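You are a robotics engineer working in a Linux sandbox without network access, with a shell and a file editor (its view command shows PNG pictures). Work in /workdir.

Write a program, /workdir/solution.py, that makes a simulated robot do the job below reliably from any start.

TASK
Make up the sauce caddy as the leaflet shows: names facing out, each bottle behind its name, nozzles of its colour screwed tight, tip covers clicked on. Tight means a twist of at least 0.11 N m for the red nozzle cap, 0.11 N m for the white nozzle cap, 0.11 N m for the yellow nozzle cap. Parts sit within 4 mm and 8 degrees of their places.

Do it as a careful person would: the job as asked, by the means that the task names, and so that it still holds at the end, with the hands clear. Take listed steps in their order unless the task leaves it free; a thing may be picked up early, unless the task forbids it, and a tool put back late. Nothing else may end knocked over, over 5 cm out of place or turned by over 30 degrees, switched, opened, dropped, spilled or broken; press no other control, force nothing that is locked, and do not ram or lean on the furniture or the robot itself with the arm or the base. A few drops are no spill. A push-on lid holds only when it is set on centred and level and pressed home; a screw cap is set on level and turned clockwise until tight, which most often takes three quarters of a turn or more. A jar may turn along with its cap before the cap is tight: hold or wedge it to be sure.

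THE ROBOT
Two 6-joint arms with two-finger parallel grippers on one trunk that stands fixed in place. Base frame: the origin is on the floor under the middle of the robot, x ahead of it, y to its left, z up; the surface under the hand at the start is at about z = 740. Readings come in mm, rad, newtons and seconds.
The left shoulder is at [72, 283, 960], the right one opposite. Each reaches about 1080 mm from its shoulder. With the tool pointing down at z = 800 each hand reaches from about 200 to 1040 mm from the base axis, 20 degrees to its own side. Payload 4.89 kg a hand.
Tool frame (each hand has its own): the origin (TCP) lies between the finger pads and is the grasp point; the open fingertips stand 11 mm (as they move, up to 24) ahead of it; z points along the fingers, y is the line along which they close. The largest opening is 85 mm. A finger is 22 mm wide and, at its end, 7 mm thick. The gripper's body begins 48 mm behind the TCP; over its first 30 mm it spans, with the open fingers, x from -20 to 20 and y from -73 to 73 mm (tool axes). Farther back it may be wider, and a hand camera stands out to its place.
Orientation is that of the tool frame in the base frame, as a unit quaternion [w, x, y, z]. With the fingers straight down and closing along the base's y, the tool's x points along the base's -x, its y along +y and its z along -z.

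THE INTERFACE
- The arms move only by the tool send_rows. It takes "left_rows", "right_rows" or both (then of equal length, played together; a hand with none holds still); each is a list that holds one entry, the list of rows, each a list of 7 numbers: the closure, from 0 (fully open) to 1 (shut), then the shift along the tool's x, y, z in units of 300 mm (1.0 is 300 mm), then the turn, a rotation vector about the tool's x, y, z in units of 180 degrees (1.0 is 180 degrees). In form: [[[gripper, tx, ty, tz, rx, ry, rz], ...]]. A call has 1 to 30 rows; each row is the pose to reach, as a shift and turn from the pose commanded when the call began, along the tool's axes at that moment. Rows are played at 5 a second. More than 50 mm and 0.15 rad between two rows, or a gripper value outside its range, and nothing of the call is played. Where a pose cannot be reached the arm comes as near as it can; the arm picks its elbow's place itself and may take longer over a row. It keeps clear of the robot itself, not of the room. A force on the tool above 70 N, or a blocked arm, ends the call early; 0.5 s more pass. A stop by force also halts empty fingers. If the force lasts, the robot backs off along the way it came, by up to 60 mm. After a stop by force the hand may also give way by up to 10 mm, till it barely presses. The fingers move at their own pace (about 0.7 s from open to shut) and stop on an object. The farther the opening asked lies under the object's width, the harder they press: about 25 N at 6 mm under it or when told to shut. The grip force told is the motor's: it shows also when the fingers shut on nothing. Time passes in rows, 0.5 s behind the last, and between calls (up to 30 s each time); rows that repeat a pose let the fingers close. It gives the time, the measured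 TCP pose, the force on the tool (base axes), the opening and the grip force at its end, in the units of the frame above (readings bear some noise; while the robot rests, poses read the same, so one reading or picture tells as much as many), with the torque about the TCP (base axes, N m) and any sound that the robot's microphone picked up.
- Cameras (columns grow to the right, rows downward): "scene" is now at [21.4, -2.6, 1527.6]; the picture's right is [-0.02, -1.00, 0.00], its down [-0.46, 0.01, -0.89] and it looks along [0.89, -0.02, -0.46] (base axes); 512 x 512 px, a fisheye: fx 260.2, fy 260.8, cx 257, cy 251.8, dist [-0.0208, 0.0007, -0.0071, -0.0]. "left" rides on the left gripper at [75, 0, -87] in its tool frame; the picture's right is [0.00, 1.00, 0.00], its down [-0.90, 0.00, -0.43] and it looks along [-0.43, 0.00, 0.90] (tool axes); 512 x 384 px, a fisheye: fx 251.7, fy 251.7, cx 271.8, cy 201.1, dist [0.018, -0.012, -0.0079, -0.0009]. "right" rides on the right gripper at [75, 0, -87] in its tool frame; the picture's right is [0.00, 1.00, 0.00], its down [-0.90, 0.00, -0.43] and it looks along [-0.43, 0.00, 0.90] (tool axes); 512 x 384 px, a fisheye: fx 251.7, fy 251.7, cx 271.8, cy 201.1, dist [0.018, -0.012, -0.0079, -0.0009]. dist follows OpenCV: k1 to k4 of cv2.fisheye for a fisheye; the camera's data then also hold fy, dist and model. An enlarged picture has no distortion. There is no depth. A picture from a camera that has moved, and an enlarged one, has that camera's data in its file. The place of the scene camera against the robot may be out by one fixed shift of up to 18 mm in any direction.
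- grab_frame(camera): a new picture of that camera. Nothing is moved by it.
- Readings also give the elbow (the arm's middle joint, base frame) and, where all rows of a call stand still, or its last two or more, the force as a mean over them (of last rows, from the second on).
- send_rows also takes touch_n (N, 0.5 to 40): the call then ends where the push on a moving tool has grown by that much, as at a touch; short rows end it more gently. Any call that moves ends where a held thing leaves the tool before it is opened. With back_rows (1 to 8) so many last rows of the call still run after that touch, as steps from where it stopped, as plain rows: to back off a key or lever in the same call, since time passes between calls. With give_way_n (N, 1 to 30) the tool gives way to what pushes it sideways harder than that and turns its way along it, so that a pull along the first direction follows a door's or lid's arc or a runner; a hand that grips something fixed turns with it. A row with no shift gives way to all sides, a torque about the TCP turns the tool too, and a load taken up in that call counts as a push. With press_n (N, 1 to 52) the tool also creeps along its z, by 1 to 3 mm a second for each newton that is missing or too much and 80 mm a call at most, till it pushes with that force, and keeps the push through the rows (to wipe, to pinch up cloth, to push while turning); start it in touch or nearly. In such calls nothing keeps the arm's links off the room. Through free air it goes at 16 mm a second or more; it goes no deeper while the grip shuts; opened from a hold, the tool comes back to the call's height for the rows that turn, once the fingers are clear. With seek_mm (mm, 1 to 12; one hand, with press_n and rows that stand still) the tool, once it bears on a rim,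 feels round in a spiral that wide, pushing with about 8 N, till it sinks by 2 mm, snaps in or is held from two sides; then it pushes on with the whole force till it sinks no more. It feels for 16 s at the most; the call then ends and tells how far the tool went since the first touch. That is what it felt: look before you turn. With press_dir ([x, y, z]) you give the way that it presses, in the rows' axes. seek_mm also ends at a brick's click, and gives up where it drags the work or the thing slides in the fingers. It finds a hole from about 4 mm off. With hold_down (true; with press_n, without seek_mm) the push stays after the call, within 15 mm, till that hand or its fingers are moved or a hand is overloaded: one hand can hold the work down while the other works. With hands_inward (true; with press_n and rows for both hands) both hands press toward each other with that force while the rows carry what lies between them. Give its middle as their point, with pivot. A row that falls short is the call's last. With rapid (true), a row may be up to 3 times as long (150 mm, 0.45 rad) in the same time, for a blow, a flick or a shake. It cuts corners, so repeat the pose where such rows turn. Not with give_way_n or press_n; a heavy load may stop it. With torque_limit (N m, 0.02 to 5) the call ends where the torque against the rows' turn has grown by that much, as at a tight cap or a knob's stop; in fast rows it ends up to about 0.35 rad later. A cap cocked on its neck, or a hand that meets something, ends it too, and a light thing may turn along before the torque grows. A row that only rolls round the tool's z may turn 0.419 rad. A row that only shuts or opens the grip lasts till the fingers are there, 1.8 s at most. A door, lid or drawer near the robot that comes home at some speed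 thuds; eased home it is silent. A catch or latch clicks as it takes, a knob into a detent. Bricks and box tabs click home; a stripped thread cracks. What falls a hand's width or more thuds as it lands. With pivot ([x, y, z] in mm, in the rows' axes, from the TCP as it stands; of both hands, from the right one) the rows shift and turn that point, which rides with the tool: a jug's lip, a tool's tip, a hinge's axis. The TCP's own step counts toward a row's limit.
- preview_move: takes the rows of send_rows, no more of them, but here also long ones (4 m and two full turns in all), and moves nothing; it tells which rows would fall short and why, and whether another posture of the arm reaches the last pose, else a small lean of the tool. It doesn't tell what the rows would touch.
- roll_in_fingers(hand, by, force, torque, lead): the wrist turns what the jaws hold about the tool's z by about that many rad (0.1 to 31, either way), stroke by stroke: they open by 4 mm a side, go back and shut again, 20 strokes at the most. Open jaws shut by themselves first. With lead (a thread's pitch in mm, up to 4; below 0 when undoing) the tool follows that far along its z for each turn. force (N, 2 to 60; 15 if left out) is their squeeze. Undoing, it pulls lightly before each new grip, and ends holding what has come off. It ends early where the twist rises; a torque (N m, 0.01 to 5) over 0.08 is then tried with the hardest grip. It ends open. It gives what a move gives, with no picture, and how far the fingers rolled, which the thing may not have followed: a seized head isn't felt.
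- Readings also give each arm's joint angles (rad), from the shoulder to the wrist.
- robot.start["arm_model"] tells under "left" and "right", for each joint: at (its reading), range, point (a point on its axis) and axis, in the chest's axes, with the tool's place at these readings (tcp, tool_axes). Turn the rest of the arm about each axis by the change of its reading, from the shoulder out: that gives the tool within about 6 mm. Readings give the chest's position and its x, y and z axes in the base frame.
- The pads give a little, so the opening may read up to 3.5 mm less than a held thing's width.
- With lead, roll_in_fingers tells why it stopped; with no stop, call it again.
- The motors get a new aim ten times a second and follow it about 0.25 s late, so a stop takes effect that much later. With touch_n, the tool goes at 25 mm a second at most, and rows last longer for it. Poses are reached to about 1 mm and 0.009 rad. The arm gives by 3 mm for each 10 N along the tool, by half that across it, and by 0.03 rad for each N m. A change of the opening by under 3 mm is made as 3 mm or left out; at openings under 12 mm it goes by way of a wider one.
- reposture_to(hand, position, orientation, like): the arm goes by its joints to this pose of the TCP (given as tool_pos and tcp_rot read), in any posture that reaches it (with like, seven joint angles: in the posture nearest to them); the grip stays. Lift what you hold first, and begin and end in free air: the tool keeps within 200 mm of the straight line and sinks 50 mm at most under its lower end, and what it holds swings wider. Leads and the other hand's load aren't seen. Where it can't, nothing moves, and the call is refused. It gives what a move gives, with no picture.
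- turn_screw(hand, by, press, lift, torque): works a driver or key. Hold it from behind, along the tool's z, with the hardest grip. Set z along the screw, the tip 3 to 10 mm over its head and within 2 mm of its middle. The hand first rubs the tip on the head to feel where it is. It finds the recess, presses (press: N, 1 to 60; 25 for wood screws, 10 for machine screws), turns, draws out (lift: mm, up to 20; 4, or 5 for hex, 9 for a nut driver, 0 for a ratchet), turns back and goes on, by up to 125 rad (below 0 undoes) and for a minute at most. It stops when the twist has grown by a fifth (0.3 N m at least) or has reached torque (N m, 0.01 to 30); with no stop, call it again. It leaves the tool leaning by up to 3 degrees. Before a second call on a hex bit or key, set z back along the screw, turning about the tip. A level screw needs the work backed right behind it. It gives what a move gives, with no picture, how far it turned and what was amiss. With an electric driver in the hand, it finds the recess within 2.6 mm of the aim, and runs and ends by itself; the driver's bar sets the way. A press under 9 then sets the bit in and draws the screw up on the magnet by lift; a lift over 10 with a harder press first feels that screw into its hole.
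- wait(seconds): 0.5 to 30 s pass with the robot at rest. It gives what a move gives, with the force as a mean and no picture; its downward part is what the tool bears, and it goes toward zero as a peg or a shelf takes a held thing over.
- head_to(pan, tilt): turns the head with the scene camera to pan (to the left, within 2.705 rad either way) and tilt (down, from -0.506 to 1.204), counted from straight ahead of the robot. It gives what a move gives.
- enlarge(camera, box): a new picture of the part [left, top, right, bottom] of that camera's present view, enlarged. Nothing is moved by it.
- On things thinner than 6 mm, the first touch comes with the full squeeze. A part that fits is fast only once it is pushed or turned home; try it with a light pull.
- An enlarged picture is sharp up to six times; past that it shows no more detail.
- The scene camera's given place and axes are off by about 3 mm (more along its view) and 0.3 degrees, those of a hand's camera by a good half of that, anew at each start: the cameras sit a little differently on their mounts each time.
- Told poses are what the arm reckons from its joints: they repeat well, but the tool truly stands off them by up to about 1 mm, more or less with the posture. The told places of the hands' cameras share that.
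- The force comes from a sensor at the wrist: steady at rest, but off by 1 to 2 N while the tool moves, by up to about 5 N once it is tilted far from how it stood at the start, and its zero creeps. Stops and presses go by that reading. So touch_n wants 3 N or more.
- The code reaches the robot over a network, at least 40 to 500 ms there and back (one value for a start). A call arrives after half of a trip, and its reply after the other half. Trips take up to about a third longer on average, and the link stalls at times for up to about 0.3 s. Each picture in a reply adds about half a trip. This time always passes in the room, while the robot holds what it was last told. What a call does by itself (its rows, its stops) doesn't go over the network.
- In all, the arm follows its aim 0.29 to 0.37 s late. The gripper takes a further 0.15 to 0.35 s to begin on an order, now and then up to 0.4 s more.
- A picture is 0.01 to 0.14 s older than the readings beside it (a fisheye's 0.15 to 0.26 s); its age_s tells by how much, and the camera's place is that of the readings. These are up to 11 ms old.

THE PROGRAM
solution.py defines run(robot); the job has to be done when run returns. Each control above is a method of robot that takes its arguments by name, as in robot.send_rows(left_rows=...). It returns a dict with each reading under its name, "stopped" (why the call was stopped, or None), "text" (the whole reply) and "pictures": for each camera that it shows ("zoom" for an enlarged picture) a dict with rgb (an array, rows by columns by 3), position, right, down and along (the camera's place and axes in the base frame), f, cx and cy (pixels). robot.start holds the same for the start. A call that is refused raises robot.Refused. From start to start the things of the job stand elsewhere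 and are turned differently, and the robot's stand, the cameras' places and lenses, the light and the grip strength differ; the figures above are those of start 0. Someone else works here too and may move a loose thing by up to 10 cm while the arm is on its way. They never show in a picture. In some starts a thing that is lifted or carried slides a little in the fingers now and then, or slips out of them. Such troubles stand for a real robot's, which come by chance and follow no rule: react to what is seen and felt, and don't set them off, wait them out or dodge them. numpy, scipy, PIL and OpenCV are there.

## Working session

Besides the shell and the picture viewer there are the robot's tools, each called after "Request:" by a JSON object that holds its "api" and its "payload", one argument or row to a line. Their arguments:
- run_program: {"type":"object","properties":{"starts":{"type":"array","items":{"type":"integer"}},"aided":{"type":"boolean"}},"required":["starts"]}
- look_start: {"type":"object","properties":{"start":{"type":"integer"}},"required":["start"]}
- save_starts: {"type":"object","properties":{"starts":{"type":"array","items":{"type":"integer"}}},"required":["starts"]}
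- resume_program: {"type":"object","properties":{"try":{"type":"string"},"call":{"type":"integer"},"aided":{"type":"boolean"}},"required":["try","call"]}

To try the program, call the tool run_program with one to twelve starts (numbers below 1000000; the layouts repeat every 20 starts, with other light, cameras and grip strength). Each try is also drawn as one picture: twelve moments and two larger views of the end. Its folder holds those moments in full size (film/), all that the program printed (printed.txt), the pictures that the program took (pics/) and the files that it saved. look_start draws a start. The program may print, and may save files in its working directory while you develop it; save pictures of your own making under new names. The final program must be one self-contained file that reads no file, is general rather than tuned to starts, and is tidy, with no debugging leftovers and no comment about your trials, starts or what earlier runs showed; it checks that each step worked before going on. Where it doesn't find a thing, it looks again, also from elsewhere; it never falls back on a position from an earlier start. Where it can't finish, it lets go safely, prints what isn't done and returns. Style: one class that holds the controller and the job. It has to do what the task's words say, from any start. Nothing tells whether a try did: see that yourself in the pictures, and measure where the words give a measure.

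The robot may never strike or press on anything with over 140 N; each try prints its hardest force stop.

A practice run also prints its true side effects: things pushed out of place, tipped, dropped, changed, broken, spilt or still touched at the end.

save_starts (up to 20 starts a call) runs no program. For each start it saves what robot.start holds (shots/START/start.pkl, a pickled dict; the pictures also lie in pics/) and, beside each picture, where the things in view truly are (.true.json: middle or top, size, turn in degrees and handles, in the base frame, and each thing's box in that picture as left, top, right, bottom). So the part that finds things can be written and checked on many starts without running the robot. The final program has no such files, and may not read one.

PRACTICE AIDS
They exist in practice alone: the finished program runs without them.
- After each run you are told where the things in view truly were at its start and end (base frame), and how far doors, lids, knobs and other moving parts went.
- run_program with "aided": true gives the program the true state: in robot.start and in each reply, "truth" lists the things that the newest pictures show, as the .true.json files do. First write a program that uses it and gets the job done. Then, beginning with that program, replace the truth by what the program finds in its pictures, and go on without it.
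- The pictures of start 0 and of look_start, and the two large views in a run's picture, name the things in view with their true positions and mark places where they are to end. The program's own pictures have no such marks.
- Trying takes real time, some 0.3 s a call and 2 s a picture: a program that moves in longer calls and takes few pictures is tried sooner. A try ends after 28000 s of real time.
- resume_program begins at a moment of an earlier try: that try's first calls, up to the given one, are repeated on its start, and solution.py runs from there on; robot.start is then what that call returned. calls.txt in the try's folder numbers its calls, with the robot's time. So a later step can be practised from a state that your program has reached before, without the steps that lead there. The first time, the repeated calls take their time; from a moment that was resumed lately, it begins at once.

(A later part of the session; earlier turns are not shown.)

View /workdir/runs/027_start78/film.png

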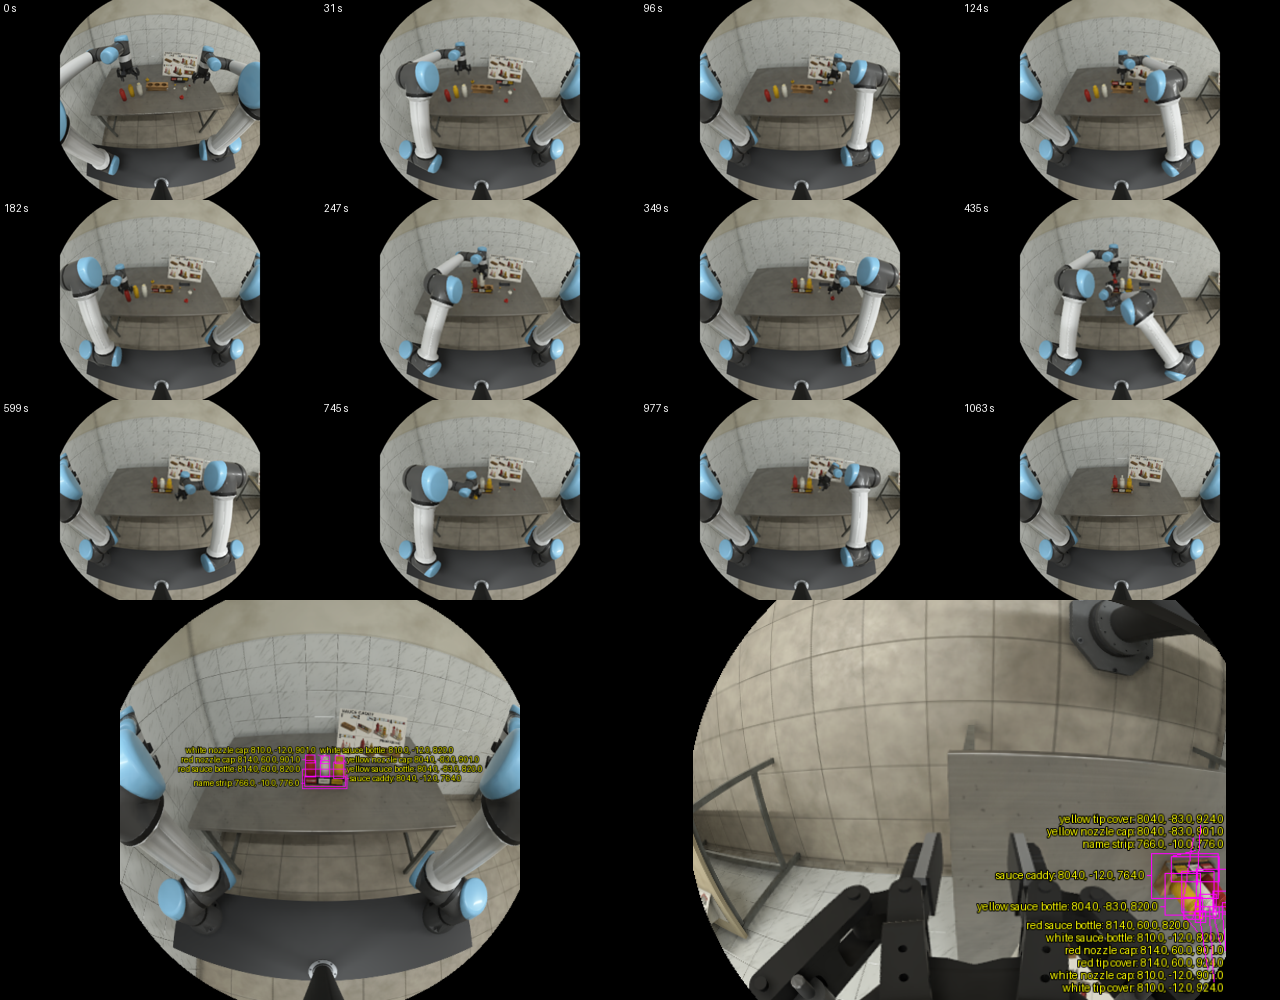

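View /workdir/v/m.png

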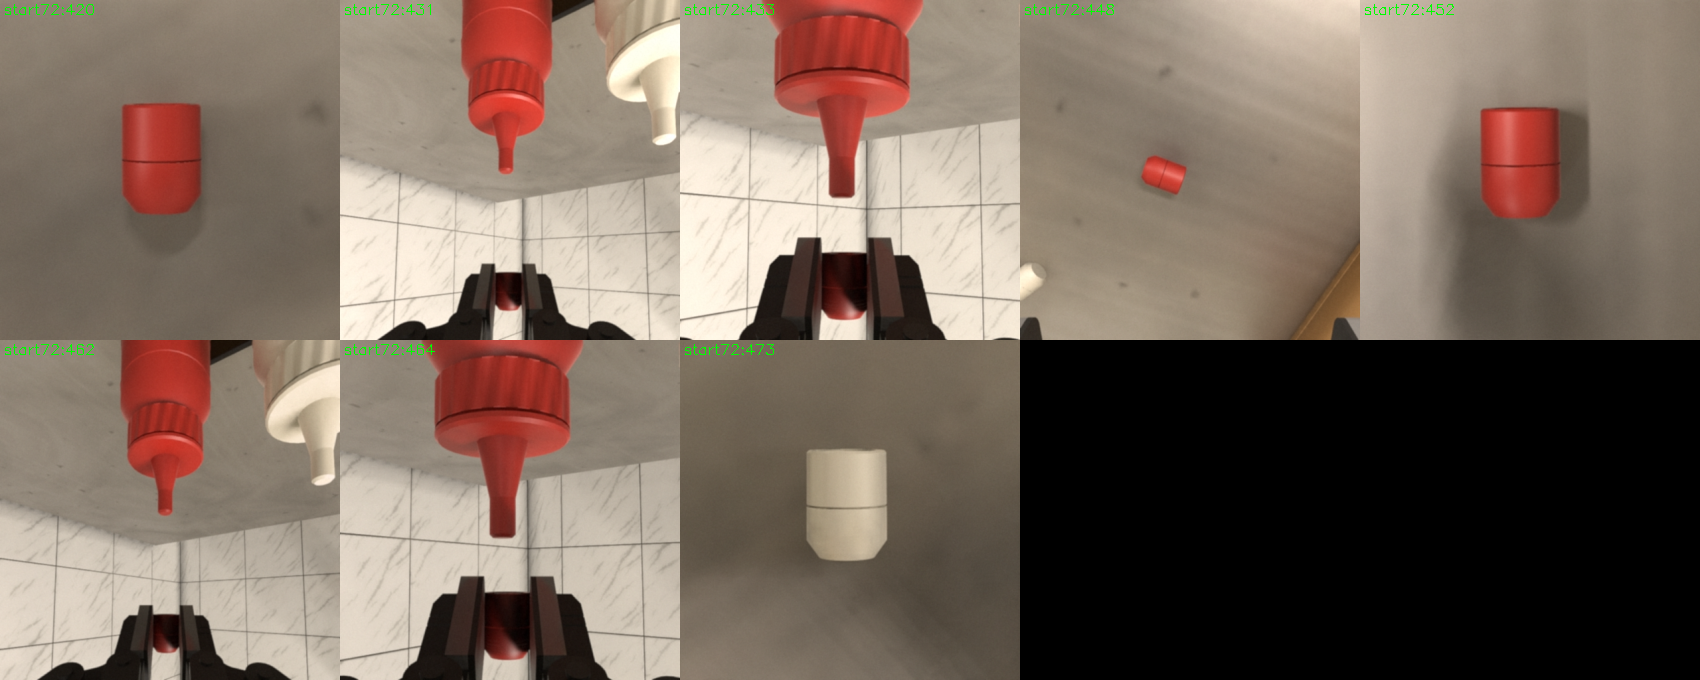

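Request:
{"api": "run_program", "payload": {
  "starts": [84,85,86,87,88,89,90,91,92,96,100,103]
}}

```text
start 84: the program ran to its end; ended at 882 s after 391 calls; force stops 0; side effects: none; picture: runs/028_start84/film.png
truly, at the start (base frame, mm): sauce caddy middle [714.0, -58.0, 764.0], turned -87.0 degrees; name strip middle [736.0, -371.0, 775.0], turned -90.0 degrees; red sauce bottle middle [851.0, 410.0, 811.0], turned -135.0 degrees; white sauce bottle middle [640.0, 137.0, 811.0], turned -71.0 degrees; yellow sauce bottle middle [884.0, 156.0, 811.0], turned -135.0 degrees; red nozzle cap middle [892.0, -304.0, 763.0], turned 47.0 degrees; red tip cover middle [674.0, -502.0, 747.0], turned -42.0 degrees; white nozzle cap middle [904.0, -119.0, 763.0], turned 74.0 degrees; white tip cover middle [801.0, -170.0, 747.0], turned 60.0 degrees; yellow nozzle cap middle [620.0, -295.0, 763.0], turned 81.0 degrees; yellow tip cover middle [832.0, -324.0, 747.0], turned 84.0 degrees; drying rest middle [736.0, -371.0, 753.0], turned -90.0 degrees
truly, at the end (base frame, mm): sauce caddy middle [715.0, -58.0, 764.0], turned -87.0 degrees; name strip middle [678.0, -61.0, 776.0], turned -87.0 degrees; red sauce bottle middle [715.0, 13.0, 820.0], turned -173.0 degrees; white sauce bottle middle [720.0, -57.0, 820.0], turned -49.0 degrees; yellow sauce bottle middle [723.0, -130.0, 820.0], turned -172.0 degrees; red nozzle cap middle [715.0, 13.0, 901.0], turned -129.0 degrees; red tip cover middle [715.0, 13.0, 924.0], turned -157.0 degrees; white nozzle cap middle [720.0, -57.0, 901.0], turned -118.0 degrees; white tip cover middle [720.0, -57.0, 924.0], turned -165.0 degrees; yellow nozzle cap middle [723.0, -130.0, 901.0],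 turned -103.0 degrees; yellow tip cover middle [723.0, -130.0, 924.0], turned -175.0 degrees
Trouble: the yellow cap is not where it was.
The caddy is made up.

start 85: the program ran to its end; ended at 846 s after 401 calls; force stops 0; side effects: none; picture: runs/028_start85/film.png
truly, at the start (base frame, mm): sauce caddy middle [807.0, -92.0, 764.0], turned -87.0 degrees; name strip middle [898.0, -371.0, 775.0], turned -90.0 degrees; red sauce bottle middle [676.0, 278.0, 811.0], turned 172.0 degrees; white sauce bottle middle [911.0, 27.0, 811.0], turned -118.0 degrees; yellow sauce bottle middle [665.0, 183.0, 811.0], turned 150.0 degrees; red nozzle cap middle [649.0, -260.0, 763.0], turned -97.0 degrees; red tip cover middle [781.0, -476.0, 749.0], turned -69.0 degrees; white nozzle cap middle [609.0, -496.0, 763.0], turned 159.0 degrees; white tip cover middle [738.0, -245.0, 747.0], turned -4.0 degrees; yellow nozzle cap middle [923.0, -92.0, 763.0], turned 77.0 degrees; yellow tip cover middle [824.0, -406.0, 747.0], turned 173.0 degrees
truly, at the end (base frame, mm): sauce caddy middle [808.0, -92.0, 764.0], turned -87.0 degrees; name strip middle [771.0, -94.0, 776.0], turned -87.0 degrees; red sauce bottle middle [810.0, -19.0, 820.0], turned 147.0 degrees; white sauce bottle middle [812.0, -92.0, 820.0], turned -165.0 degrees; yellow sauce bottle middle [817.0, -164.0, 820.0], turned 162.0 degrees; red nozzle cap middle [810.0, -19.0, 901.0], turned 80.0 degrees; red tip cover middle [810.0, -19.0, 924.0], turned -26.0 degrees; white nozzle cap middle [812.0, -92.0, 901.0], turned -8.0 degrees; white tip cover middle [812.0, -92.0, 924.0], turned -154.0 degrees; yellow nozzle cap middle [817.0, -164.0, 901.0], turned -178.0 degrees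; yellow tip cover middle [817.0, -164.0, 924.0], turned -75.0 degrees
The caddy is made up.

start 86: the program ran to its end; ended at 859 s after 385 calls; force stops 0; side effects: none; picture: runs/028_start86/film.png
truly, at the start (base frame, mm): sauce caddy middle [718.0, 106.0, 764.0], turned -85.0 degrees; name strip middle [894.0, -154.0, 775.0], turned -103.0 degrees; red sauce bottle middle [758.0, 480.0, 811.0], turned -167.0 degrees; white sauce bottle middle [663.0, 277.0, 811.0], turned 135.0 degrees; yellow sauce bottle middle [858.0, 295.0, 811.0], turned -65.0 degrees; red nozzle cap middle [720.0, -93.0, 763.0], turned -58.0 degrees; red tip cover middle [808.0, -194.0, 747.0], turned 44.0 degrees; white nozzle cap middle [742.0, -241.0, 763.0], turned -45.0 degrees; white tip cover middle [816.0, -97.0, 747.0], turned 22.0 degrees; yellow nozzle cap middle [926.0, 156.0, 763.0], turned 164.0 degrees; yellow tip cover middle [715.0, -178.0, 747.0], turned 160.0 degrees
truly, at the end (base frame, mm): sauce caddy middle [720.0, 107.0, 764.0], turned -85.0 degrees; name strip middle [683.0, 103.0, 776.0], turned -85.0 degrees; red sauce bottle middle [718.0, 180.0, 820.0], turned 168.0 degrees; white sauce bottle middle [724.0, 108.0, 820.0], turned 90.0 degrees; yellow sauce bottle middle [731.0, 35.0, 820.0], turned -107.0 degrees; red nozzle cap middle [718.0, 180.0, 901.0], turned 121.0 degrees; red tip cover middle [718.0, 180.0, 924.0], turned -143.0 degrees; white nozzle cap middle [724.0, 108.0, 901.0], turned 143.0 degrees; white tip cover middle [724.0, 108.0, 924.0], turned -132.0 degrees; yellow nozzle cap middle [731.0, 35.0, 901.0], turned -47.0 degrees; yellow tip cover middle [731.0, 35.0, 924.0], turned 8.0 degrees
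Trouble: the yellow cover slipped.
The caddy is made up.

start 87: the program ran to its end; ended at 874 s after 366 calls; force stops 0; side effects: none; picture: runs/028_start87/film.png
truly, at the start (base frame, mm): sauce caddy middle [653.0, 103.0, 764.0], turned -97.0 degrees; name strip middle [799.0, -62.0, 775.0], turned -85.0 degrees; red sauce bottle middle [763.0, 458.0, 811.0], turned 132.0 degrees; white sauce bottle middle [562.0, 329.0, 811.0], turned -100.0 degrees; yellow sauce bottle middle [687.0, 344.0, 811.0], turned -22.0 degrees; red nozzle cap middle [478.0, 101.0, 763.0], turned -67.0 degrees; red tip cover middle [763.0, -263.0, 747.0], turned -74.0 degrees; white nozzle cap middle [625.0, -144.0, 763.0], turned -100.0 degrees; white tip cover middle [555.0, 48.0, 747.0], turned 147.0 degrees; yellow nozzle cap middle [565.0, -74.0, 763.0], turned -131.0 degrees; yellow tip cover middle [599.0, -208.0, 749.0], turned -110.0 degrees
truly, at the end (base frame, mm): sauce caddy middle [653.0, 103.0, 764.0], turned -97.0 degrees; name strip middle [616.0, 107.0, 776.0], turned -97.0 degrees; red sauce bottle middle [667.0, 174.0, 820.0], turned 116.0 degrees; white sauce bottle middle [658.0, 103.0, 820.0], turned -157.0 degrees; yellow sauce bottle middle [648.0, 32.0, 820.0], turned -90.0 degrees; red nozzle cap middle [667.0, 174.0, 901.0], turned 88.0 degrees; red tip cover middle [667.0, 174.0, 924.0], turned -158.0 degrees; white nozzle cap middle [658.0, 103.0, 901.0], turned 82.0 degrees; white tip cover middle [658.0, 103.0, 924.0], turned -154.0 degrees; yellow nozzle cap middle [648.0, 32.0, 901.0], turned 36.0 degrees; yellow tip cover middle [648.0, 32.0, 924.0], turned -97.0 degrees
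The caddy is made up.

start 88: the program ran to its end; ended at 893 s after 428 calls; force stops 0; side effects: none; picture: runs/028_start88/film.png
truly, at the start (base frame, mm): sauce caddy middle [778.0, 88.0, 764.0], turned 7.0 degrees; name strip middle [866.0, -183.0, 775.0], turned -96.0 degrees; red sauce bottle middle [654.0, 495.0, 811.0], turned -96.0 degrees; white sauce bottle middle [857.0, 248.0, 811.0], turned -89.0 degrees; yellow sauce bottle middle [689.0, 350.0, 811.0], turned -119.0 degrees; red nozzle cap middle [671.0, -36.0, 763.0], turned 174.0 degrees; red tip cover middle [820.0, -353.0, 747.0], turned 77.0 degrees; white nozzle cap middle [619.0, -234.0, 763.0], turned 15.0 degrees; white tip cover middle [806.0, -87.0, 749.0], turned -117.0 degrees; yellow nozzle cap middle [530.0, -190.0, 763.0], turned -101.0 degrees; yellow tip cover middle [764.0, -103.0, 747.0], turned 136.0 degrees
truly, at the end (base frame, mm): sauce caddy middle [778.0, 89.0, 764.0], turned 7.0 degrees; name strip middle [783.0, 52.0, 776.0], turned 7.0 degrees; red sauce bottle middle [706.0, 85.0, 820.0], turned -130.0 degrees; white sauce bottle middle [777.0, 93.0, 820.0], turned -102.0 degrees; yellow sauce bottle middle [849.0, 103.0, 820.0], turned -142.0 degrees; red nozzle cap middle [706.0, 85.0, 901.0], turned -14.0 degrees; red tip cover middle [706.0, 85.0, 924.0], turned -155.0 degrees; white nozzle cap middle [777.0, 93.0, 901.0], turned 29.0 degrees; white tip cover middle [777.0, 93.0, 924.0], turned -111.0 degrees; yellow nozzle cap middle [849.0, 103.0, 901.0], turned -73.0 degrees; yellow tip cover middle [849.0, 103.0, 924.0], turned -101.0 degrees
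The caddy is made up.

start 89: the program ran to its end; ended at 883 s after 372 calls; force stops 0; side effects: none; picture: runs/028_start89/film.png
truly, at the start (base frame, mm): sauce caddy middle [659.0, 18.0, 764.0], turned -121.0 degrees; name strip middle [822.0, -205.0, 775.0], turned -85.0 degrees; red sauce bottle middle [602.0, 495.0, 811.0], turned 10.0 degrees; white sauce bottle middle [759.0, 274.0, 811.0], turned -117.0 degrees; yellow sauce bottle middle [596.0, 255.0, 811.0], turned 2.0 degrees; red nozzle cap middle [526.0, -172.0, 763.0], turned 42.0 degrees; red tip cover middle [709.0, -397.0, 747.0], turned 97.0 degrees; white nozzle cap middle [617.0, -226.0, 763.0], turned 82.0 degrees; white tip cover middle [696.0, -172.0, 747.0], turned -35.0 degrees; yellow nozzle cap middle [838.0, 21.0, 763.0], turned -66.0 degrees; yellow tip cover middle [761.0, -266.0, 747.0], turned 9.0 degrees; drying rest middle [822.0, -205.0, 753.0], turned -85.0 degrees; leaflet middle [999.0, -208.0, 873.0], turned -94.0 degrees
truly, at the end (base frame, mm): sauce caddy middle [660.0, 17.0, 764.0], turned -121.0 degrees; name strip middle [627.0, 35.0, 776.0], turned -121.0 degrees; red sauce bottle middle [702.0, 77.0, 820.0], turned -30.0 degrees; white sauce bottle middle [664.0, 15.0, 820.0], turned -99.0 degrees; yellow sauce bottle middle [627.0, -46.0, 820.0], turned 21.0 degrees; red nozzle cap middle [702.0, 77.0, 901.0], turned -139.0 degrees; red tip cover middle [702.0, 77.0, 924.0], turned -179.0 degrees; white nozzle cap middle [664.0, 15.0, 901.0], turned -103.0 degrees; white tip cover middle [664.0, 15.0, 924.0], turned -133.0 degrees; yellow nozzle cap middle [627.0, -46.0, 901.0], turned 85.0 degrees; yellow tip cover middle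 [627.0, -46.0, 924.0], turned -161.0 degrees
The caddy is made up.

start 90: the program ran to its end; ended at 1246 s after 507 calls; force stops 0; side effects: none; picture: runs/028_start90/film.png
truly, at the start (base frame, mm): sauce caddy middle [750.0, -56.0, 764.0], turned -89.0 degrees; name strip middle [855.0, -340.0, 775.0], turned -95.0 degrees; red sauce bottle middle [849.0, 347.0, 811.0], turned 91.0 degrees; white sauce bottle middle [844.0, 22.0, 811.0], turned -101.0 degrees; yellow sauce bottle middle [699.0, 162.0, 811.0], turned -98.0 degrees; red nozzle cap middle [692.0, -549.0, 763.0], turned 85.0 degrees; red tip cover middle [656.0, -338.0, 747.0], turned -6.0 degrees; white nozzle cap middle [882.0, -185.0, 763.0], turned 131.0 degrees; white tip cover middle [792.0, -219.0, 747.0], turned -104.0 degrees; yellow nozzle cap middle [682.0, -262.0, 763.0], turned 1.0 degrees; yellow tip cover middle [719.0, -325.0, 747.0], turned -145.0 degrees; drying rest middle [855.0, -340.0, 753.0], turned -95.0 degrees
truly, at the end (base frame, mm): sauce caddy middle [751.0, -56.0, 764.0], turned -89.0 degrees; name strip middle [713.0, -58.0, 776.0], turned -89.0 degrees; red sauce bottle middle [754.0, 16.0, 820.0], turned 73.0 degrees; white sauce bottle middle [756.0, -57.0, 820.0], turned -129.0 degrees; yellow sauce bottle middle [757.0, -129.0, 820.0], turned -73.0 degrees; red nozzle cap middle [754.0, 16.0, 901.0], turned -73.0 degrees; red tip cover middle [754.0, 16.0, 924.0], turned -159.0 degrees; white nozzle cap middle [756.0, -57.0, 901.0], turned -61.0 degrees; white tip cover middle [756.0, -57.0, 924.0], turned -145.0 degrees; yellow nozzle cap middle [757.0, -128.0, 901.0], turned -84.0 degrees; yellow tip cover middle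 [757.0, -128.0, 924.0], turned 179.0 degrees
Trouble: the left arm was stopped on its way.
Trouble: the left arm was stopped on its way.
Trouble: the right arm was stopped on its way.
Trouble: the yellow cap slipped.
Trouble: the white cover did not click on.
The caddy is made up.

start 91: the program ran to its end; ended at 804 s after 375 calls; force stops 0; side effects: none; picture: runs/028_start91/film.png
truly, at the start (base frame, mm): sauce caddy middle [727.0, -127.0, 764.0], turned -114.0 degrees; name strip middle [859.0, -420.0, 775.0], turned -109.0 degrees; red sauce bottle middle [664.0, 314.0, 811.0], turned 93.0 degrees; white sauce bottle middle [808.0, 66.0, 811.0], turned 30.0 degrees; yellow sauce bottle middle [725.0, 114.0, 811.0], turned -94.0 degrees; red nozzle cap middle [564.0, -379.0, 763.0], turned -113.0 degrees; red tip cover middle [782.0, -554.0, 747.0], turned -75.0 degrees; white nozzle cap middle [747.0, -365.0, 763.0], turned 71.0 degrees; white tip cover middle [746.0, -285.0, 749.0], turned -111.0 degrees; yellow nozzle cap middle [720.0, -480.0, 763.0], turned -36.0 degrees; yellow tip cover middle [788.0, -487.0, 747.0], turned 59.0 degrees
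truly, at the end (base frame, mm): sauce caddy middle [728.0, -128.0, 764.0], turned -114.0 degrees; name strip middle [695.0, -112.0, 776.0], turned -114.0 degrees; red sauce bottle middle [762.0, -64.0, 820.0], turned 68.0 degrees; white sauce bottle middle [734.0, -129.0, 820.0], turned -24.0 degrees; yellow sauce bottle middle [704.0, -197.0, 820.0], turned -99.0 degrees; red nozzle cap middle [762.0, -64.0, 901.0], turned 74.0 degrees; red tip cover middle [762.0, -64.0, 924.0], turned -173.0 degrees; white nozzle cap middle [734.0, -129.0, 901.0], turned -107.0 degrees; white tip cover middle [734.0, -129.0, 924.0], turned -75.0 degrees; yellow nozzle cap middle [704.0, -197.0, 901.0], turned 153.0 degrees; yellow tip cover middle [704.0, -197.0, 924.0], turned -173.0 degrees
The caddy is made up.

start 92: the program ran to its end; ended at 856 s after 401 calls; force stops 0; side effects: none; picture: runs/028_start92/film.png
truly, at the start (base frame, mm): sauce caddy middle [620.0, 47.0, 764.0], turned 175.0 degrees; name strip middle [849.0, -284.0, 775.0], turned -105.0 degrees; red sauce bottle middle [641.0, 469.0, 811.0], turned 85.0 degrees; white sauce bottle middle [644.0, 168.0, 811.0], turned 78.0 degrees; yellow sauce bottle middle [770.0, 343.0, 811.0], turned -118.0 degrees; red nozzle cap middle [522.0, -153.0, 763.0], turned -167.0 degrees; red tip cover middle [745.0, -367.0, 747.0], turned -29.0 degrees; white nozzle cap middle [662.0, -412.0, 763.0], turned -31.0 degrees; white tip cover middle [703.0, -160.0, 747.0], turned 147.0 degrees; yellow nozzle cap middle [581.0, -232.0, 763.0], turned 94.0 degrees; yellow tip cover middle [627.0, -290.0, 749.0], turned -85.0 degrees; drying rest middle [849.0, -284.0, 753.0], turned -105.0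 degrees
truly, at the end (base frame, mm): sauce caddy middle [620.0, 45.0, 764.0], turned 174.0 degrees; name strip middle [624.0, 82.0, 776.0], turned 174.0 degrees; red sauce bottle middle [692.0, 34.0, 820.0], turned 39.0 degrees; white sauce bottle middle [620.0, 40.0, 820.0], turned 62.0 degrees; yellow sauce bottle middle [548.0, 47.0, 820.0], turned -145.0 degrees; red nozzle cap middle [692.0, 34.0, 901.0], turned 7.0 degrees; red tip cover middle [692.0, 34.0, 924.0], turned -127.0 degrees; white nozzle cap middle [620.0, 40.0, 901.0], turned 129.0 degrees; white tip cover middle [620.0, 40.0, 924.0], turned -132.0 degrees; yellow nozzle cap middle [548.0, 47.0, 901.0], turned -83.0 degrees; yellow tip cover middle [548.0, 47.0, 924.0], turned -51.0 degrees
The caddy is made up.

start 96: the program ran to its end; ended at 974 s after 409 calls; force stops 0; side effects: none; picture: runs/028_start96/film.png
truly, at the start (base frame, mm): sauce caddy middle [482.0, 72.0, 764.0], turned 5.0 degrees; name strip middle [718.0, -182.0, 775.0], turned -93.0 degrees; red sauce bottle middle [478.0, 400.0, 811.0], turned 76.0 degrees; white sauce bottle middle [667.0, 75.0, 811.0], turned 57.0 degrees; yellow sauce bottle middle [655.0, 263.0, 811.0], turned -79.0 degrees; red nozzle cap middle [554.0, -186.0, 763.0], turned -4.0 degrees; red tip cover middle [644.0, -341.0, 747.0], turned -90.0 degrees; white nozzle cap middle [552.0, -416.0, 763.0], turned 114.0 degrees; white tip cover middle [679.0, -58.0, 749.0], turned -96.0 degrees; yellow nozzle cap middle [436.0, 172.0, 763.0], turned 46.0 degrees; yellow tip cover middle [510.0, -114.0, 747.0], turned -2.0 degrees; drying rest middle [718.0, -182.0, 753.0], turned -93.0 degrees; leaflet middle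 [899.0, -198.0, 873.0], turned -86.0 degrees
truly, at the end (base frame, mm): sauce caddy middle [482.0, 73.0, 764.0], turned 5.0 degrees; name strip middle [486.0, 36.0, 776.0], turned 5.0 degrees; red sauce bottle middle [411.0, 73.0, 820.0], turned 32.0 degrees; white sauce bottle middle [483.0, 79.0, 820.0], turned 52.0 degrees; yellow sauce bottle middle [553.0, 85.0, 820.0], turned -104.0 degrees; red nozzle cap middle [411.0, 73.0, 901.0], turned 172.0 degrees; red tip cover middle [411.0, 73.0, 924.0], turned -153.0 degrees; white nozzle cap middle [483.0, 79.0, 901.0], turned -98.0 degrees; white tip cover middle [483.0, 79.0, 924.0], turned -81.0 degrees; yellow nozzle cap middle [553.0, 85.0, 901.0], turned -98.0 degrees; yellow tip cover middle [553.0, 85.0, 924.0], turned -104.0 degrees
Trouble: the right arm fell short.
Trouble: the white cap is not where it was.
The caddy is made up.

start 100: the program ran to its end; ended at 884 s after 423 calls; force stops 0; side effects: none; picture: runs/028_start100/film.png
truly, at the start (base frame, mm): sauce caddy middle [645.0, 13.0, 764.0], turned 104.0 degrees; name strip middle [761.0, -265.0, 775.0], turned -90.0 degrees; red sauce bottle middle [534.0, 394.0, 811.0], turned 9.0 degrees; white sauce bottle middle [514.0, 145.0, 811.0], turned -60.0 degrees; yellow sauce bottle middle [606.0, 227.0, 811.0], turned -88.0 degrees; red nozzle cap middle [828.0, -220.0, 763.0], turned 165.0 degrees; red tip cover middle [619.0, -336.0, 747.0], turned -99.0 degrees; white nozzle cap middle [468.0, -283.0, 763.0], turned 70.0 degrees; white tip cover middle [607.0, -186.0, 749.0], turned -63.0 degrees; yellow nozzle cap middle [627.0, -444.0, 763.0], turned -140.0 degrees; yellow tip cover middle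 [566.0, -264.0, 747.0], turned 87.0 degrees; drying rest middle [761.0, -265.0, 753.0], turned -90.0 degrees; leaflet middle [987.0, -292.0, 873.0], turned -95.0 degrees
truly, at the end (base frame, mm): sauce caddy middle [645.0, 13.0, 764.0], turned 104.0 degrees; name strip middle [681.0, 22.0, 776.0], turned 104.0 degrees; red sauce bottle middle [657.0, -58.0, 820.0], turned -33.0 degrees; white sauce bottle middle [640.0, 13.0, 820.0], turned -73.0 degrees; yellow sauce bottle middle [624.0, 83.0, 820.0], turned -114.0 degrees; red nozzle cap middle [657.0, -58.0, 901.0], turned -4.0 degrees; red tip cover middle [657.0, -58.0, 924.0], turned -164.0 degrees; white nozzle cap middle [640.0, 13.0, 901.0], turned -105.0 degrees; white tip cover middle [640.0, 13.0, 924.0], turned -49.0 degrees; yellow nozzle cap middle [624.0, 83.0, 901.0], turned 72.0 degrees; yellow tip cover middle [624.0, 83.0, 924.0], turned -145.0 degrees
Trouble: the left arm was stopped on its way.
Trouble: the red cap slipped.
The caddy is made up.

start 103: the program ran to its end; ended at 877 s after 397 calls; force stops 0; side effects: none; picture: runs/028_start103/film.png
truly, at the start (base frame, mm): sauce caddy middle [626.0, -2.0, 764.0], turned -94.0 degrees; name strip middle [711.0, -317.0, 775.0], turned -89.0 degrees; red sauce bottle middle [606.0, 443.0, 811.0], turned 31.0 degrees; white sauce bottle middle [477.0, 114.0, 811.0], turned 0.0 degrees; yellow sauce bottle middle [744.0, 308.0, 811.0], turned -96.0 degrees; red nozzle cap middle [439.0, -397.0, 763.0], turned -45.0 degrees; red tip cover middle [522.0, -376.0, 747.0], turned -63.0 degrees; white nozzle cap middle [437.0, -7.0, 763.0], turned 31.0 degrees; white tip cover middle [572.0, -194.0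, 747.0], turned -54.0 degrees; yellow nozzle cap middle [783.0, -191.0, 763.0], turned 135.0 degrees; yellow tip cover middle [651.0, -276.0, 747.0], turned -96.0 degrees; drying rest middle [711.0, -317.0, 753.0], turned -89.0 degrees
truly, at the end (base frame, mm): sauce caddy middle [627.0, -2.0, 764.0], turned -94.0 degrees; name strip middle [590.0, 1.0, 776.0], turned -94.0 degrees; red sauce bottle middle [638.0, 70.0, 820.0], turned -13.0 degrees; white sauce bottle middle [632.0, -2.0, 820.0], turned 7.0 degrees; yellow sauce bottle middle [627.0, -74.0, 820.0], turned -151.0 degrees; red nozzle cap middle [638.0, 70.0, 901.0], turned 166.0 degrees; red tip cover middle [638.0, 70.0, 924.0], turned -155.0 degrees; white nozzle cap middle [632.0, -2.0, 901.0], turned -173.0 degrees; white tip cover middle [632.0, -2.0, 924.0], turned -153.0 degrees; yellow nozzle cap middle [627.0, -74.0, 901.0], turned -54.0 degrees; yellow tip cover middle [627.0, -74.0, 924.0], turned -164.0 degrees
The caddy is made up.
```

```bash
cd /workdir; cmp solution.py /tmp/sol_27.py && echo same
```

```text
same
```

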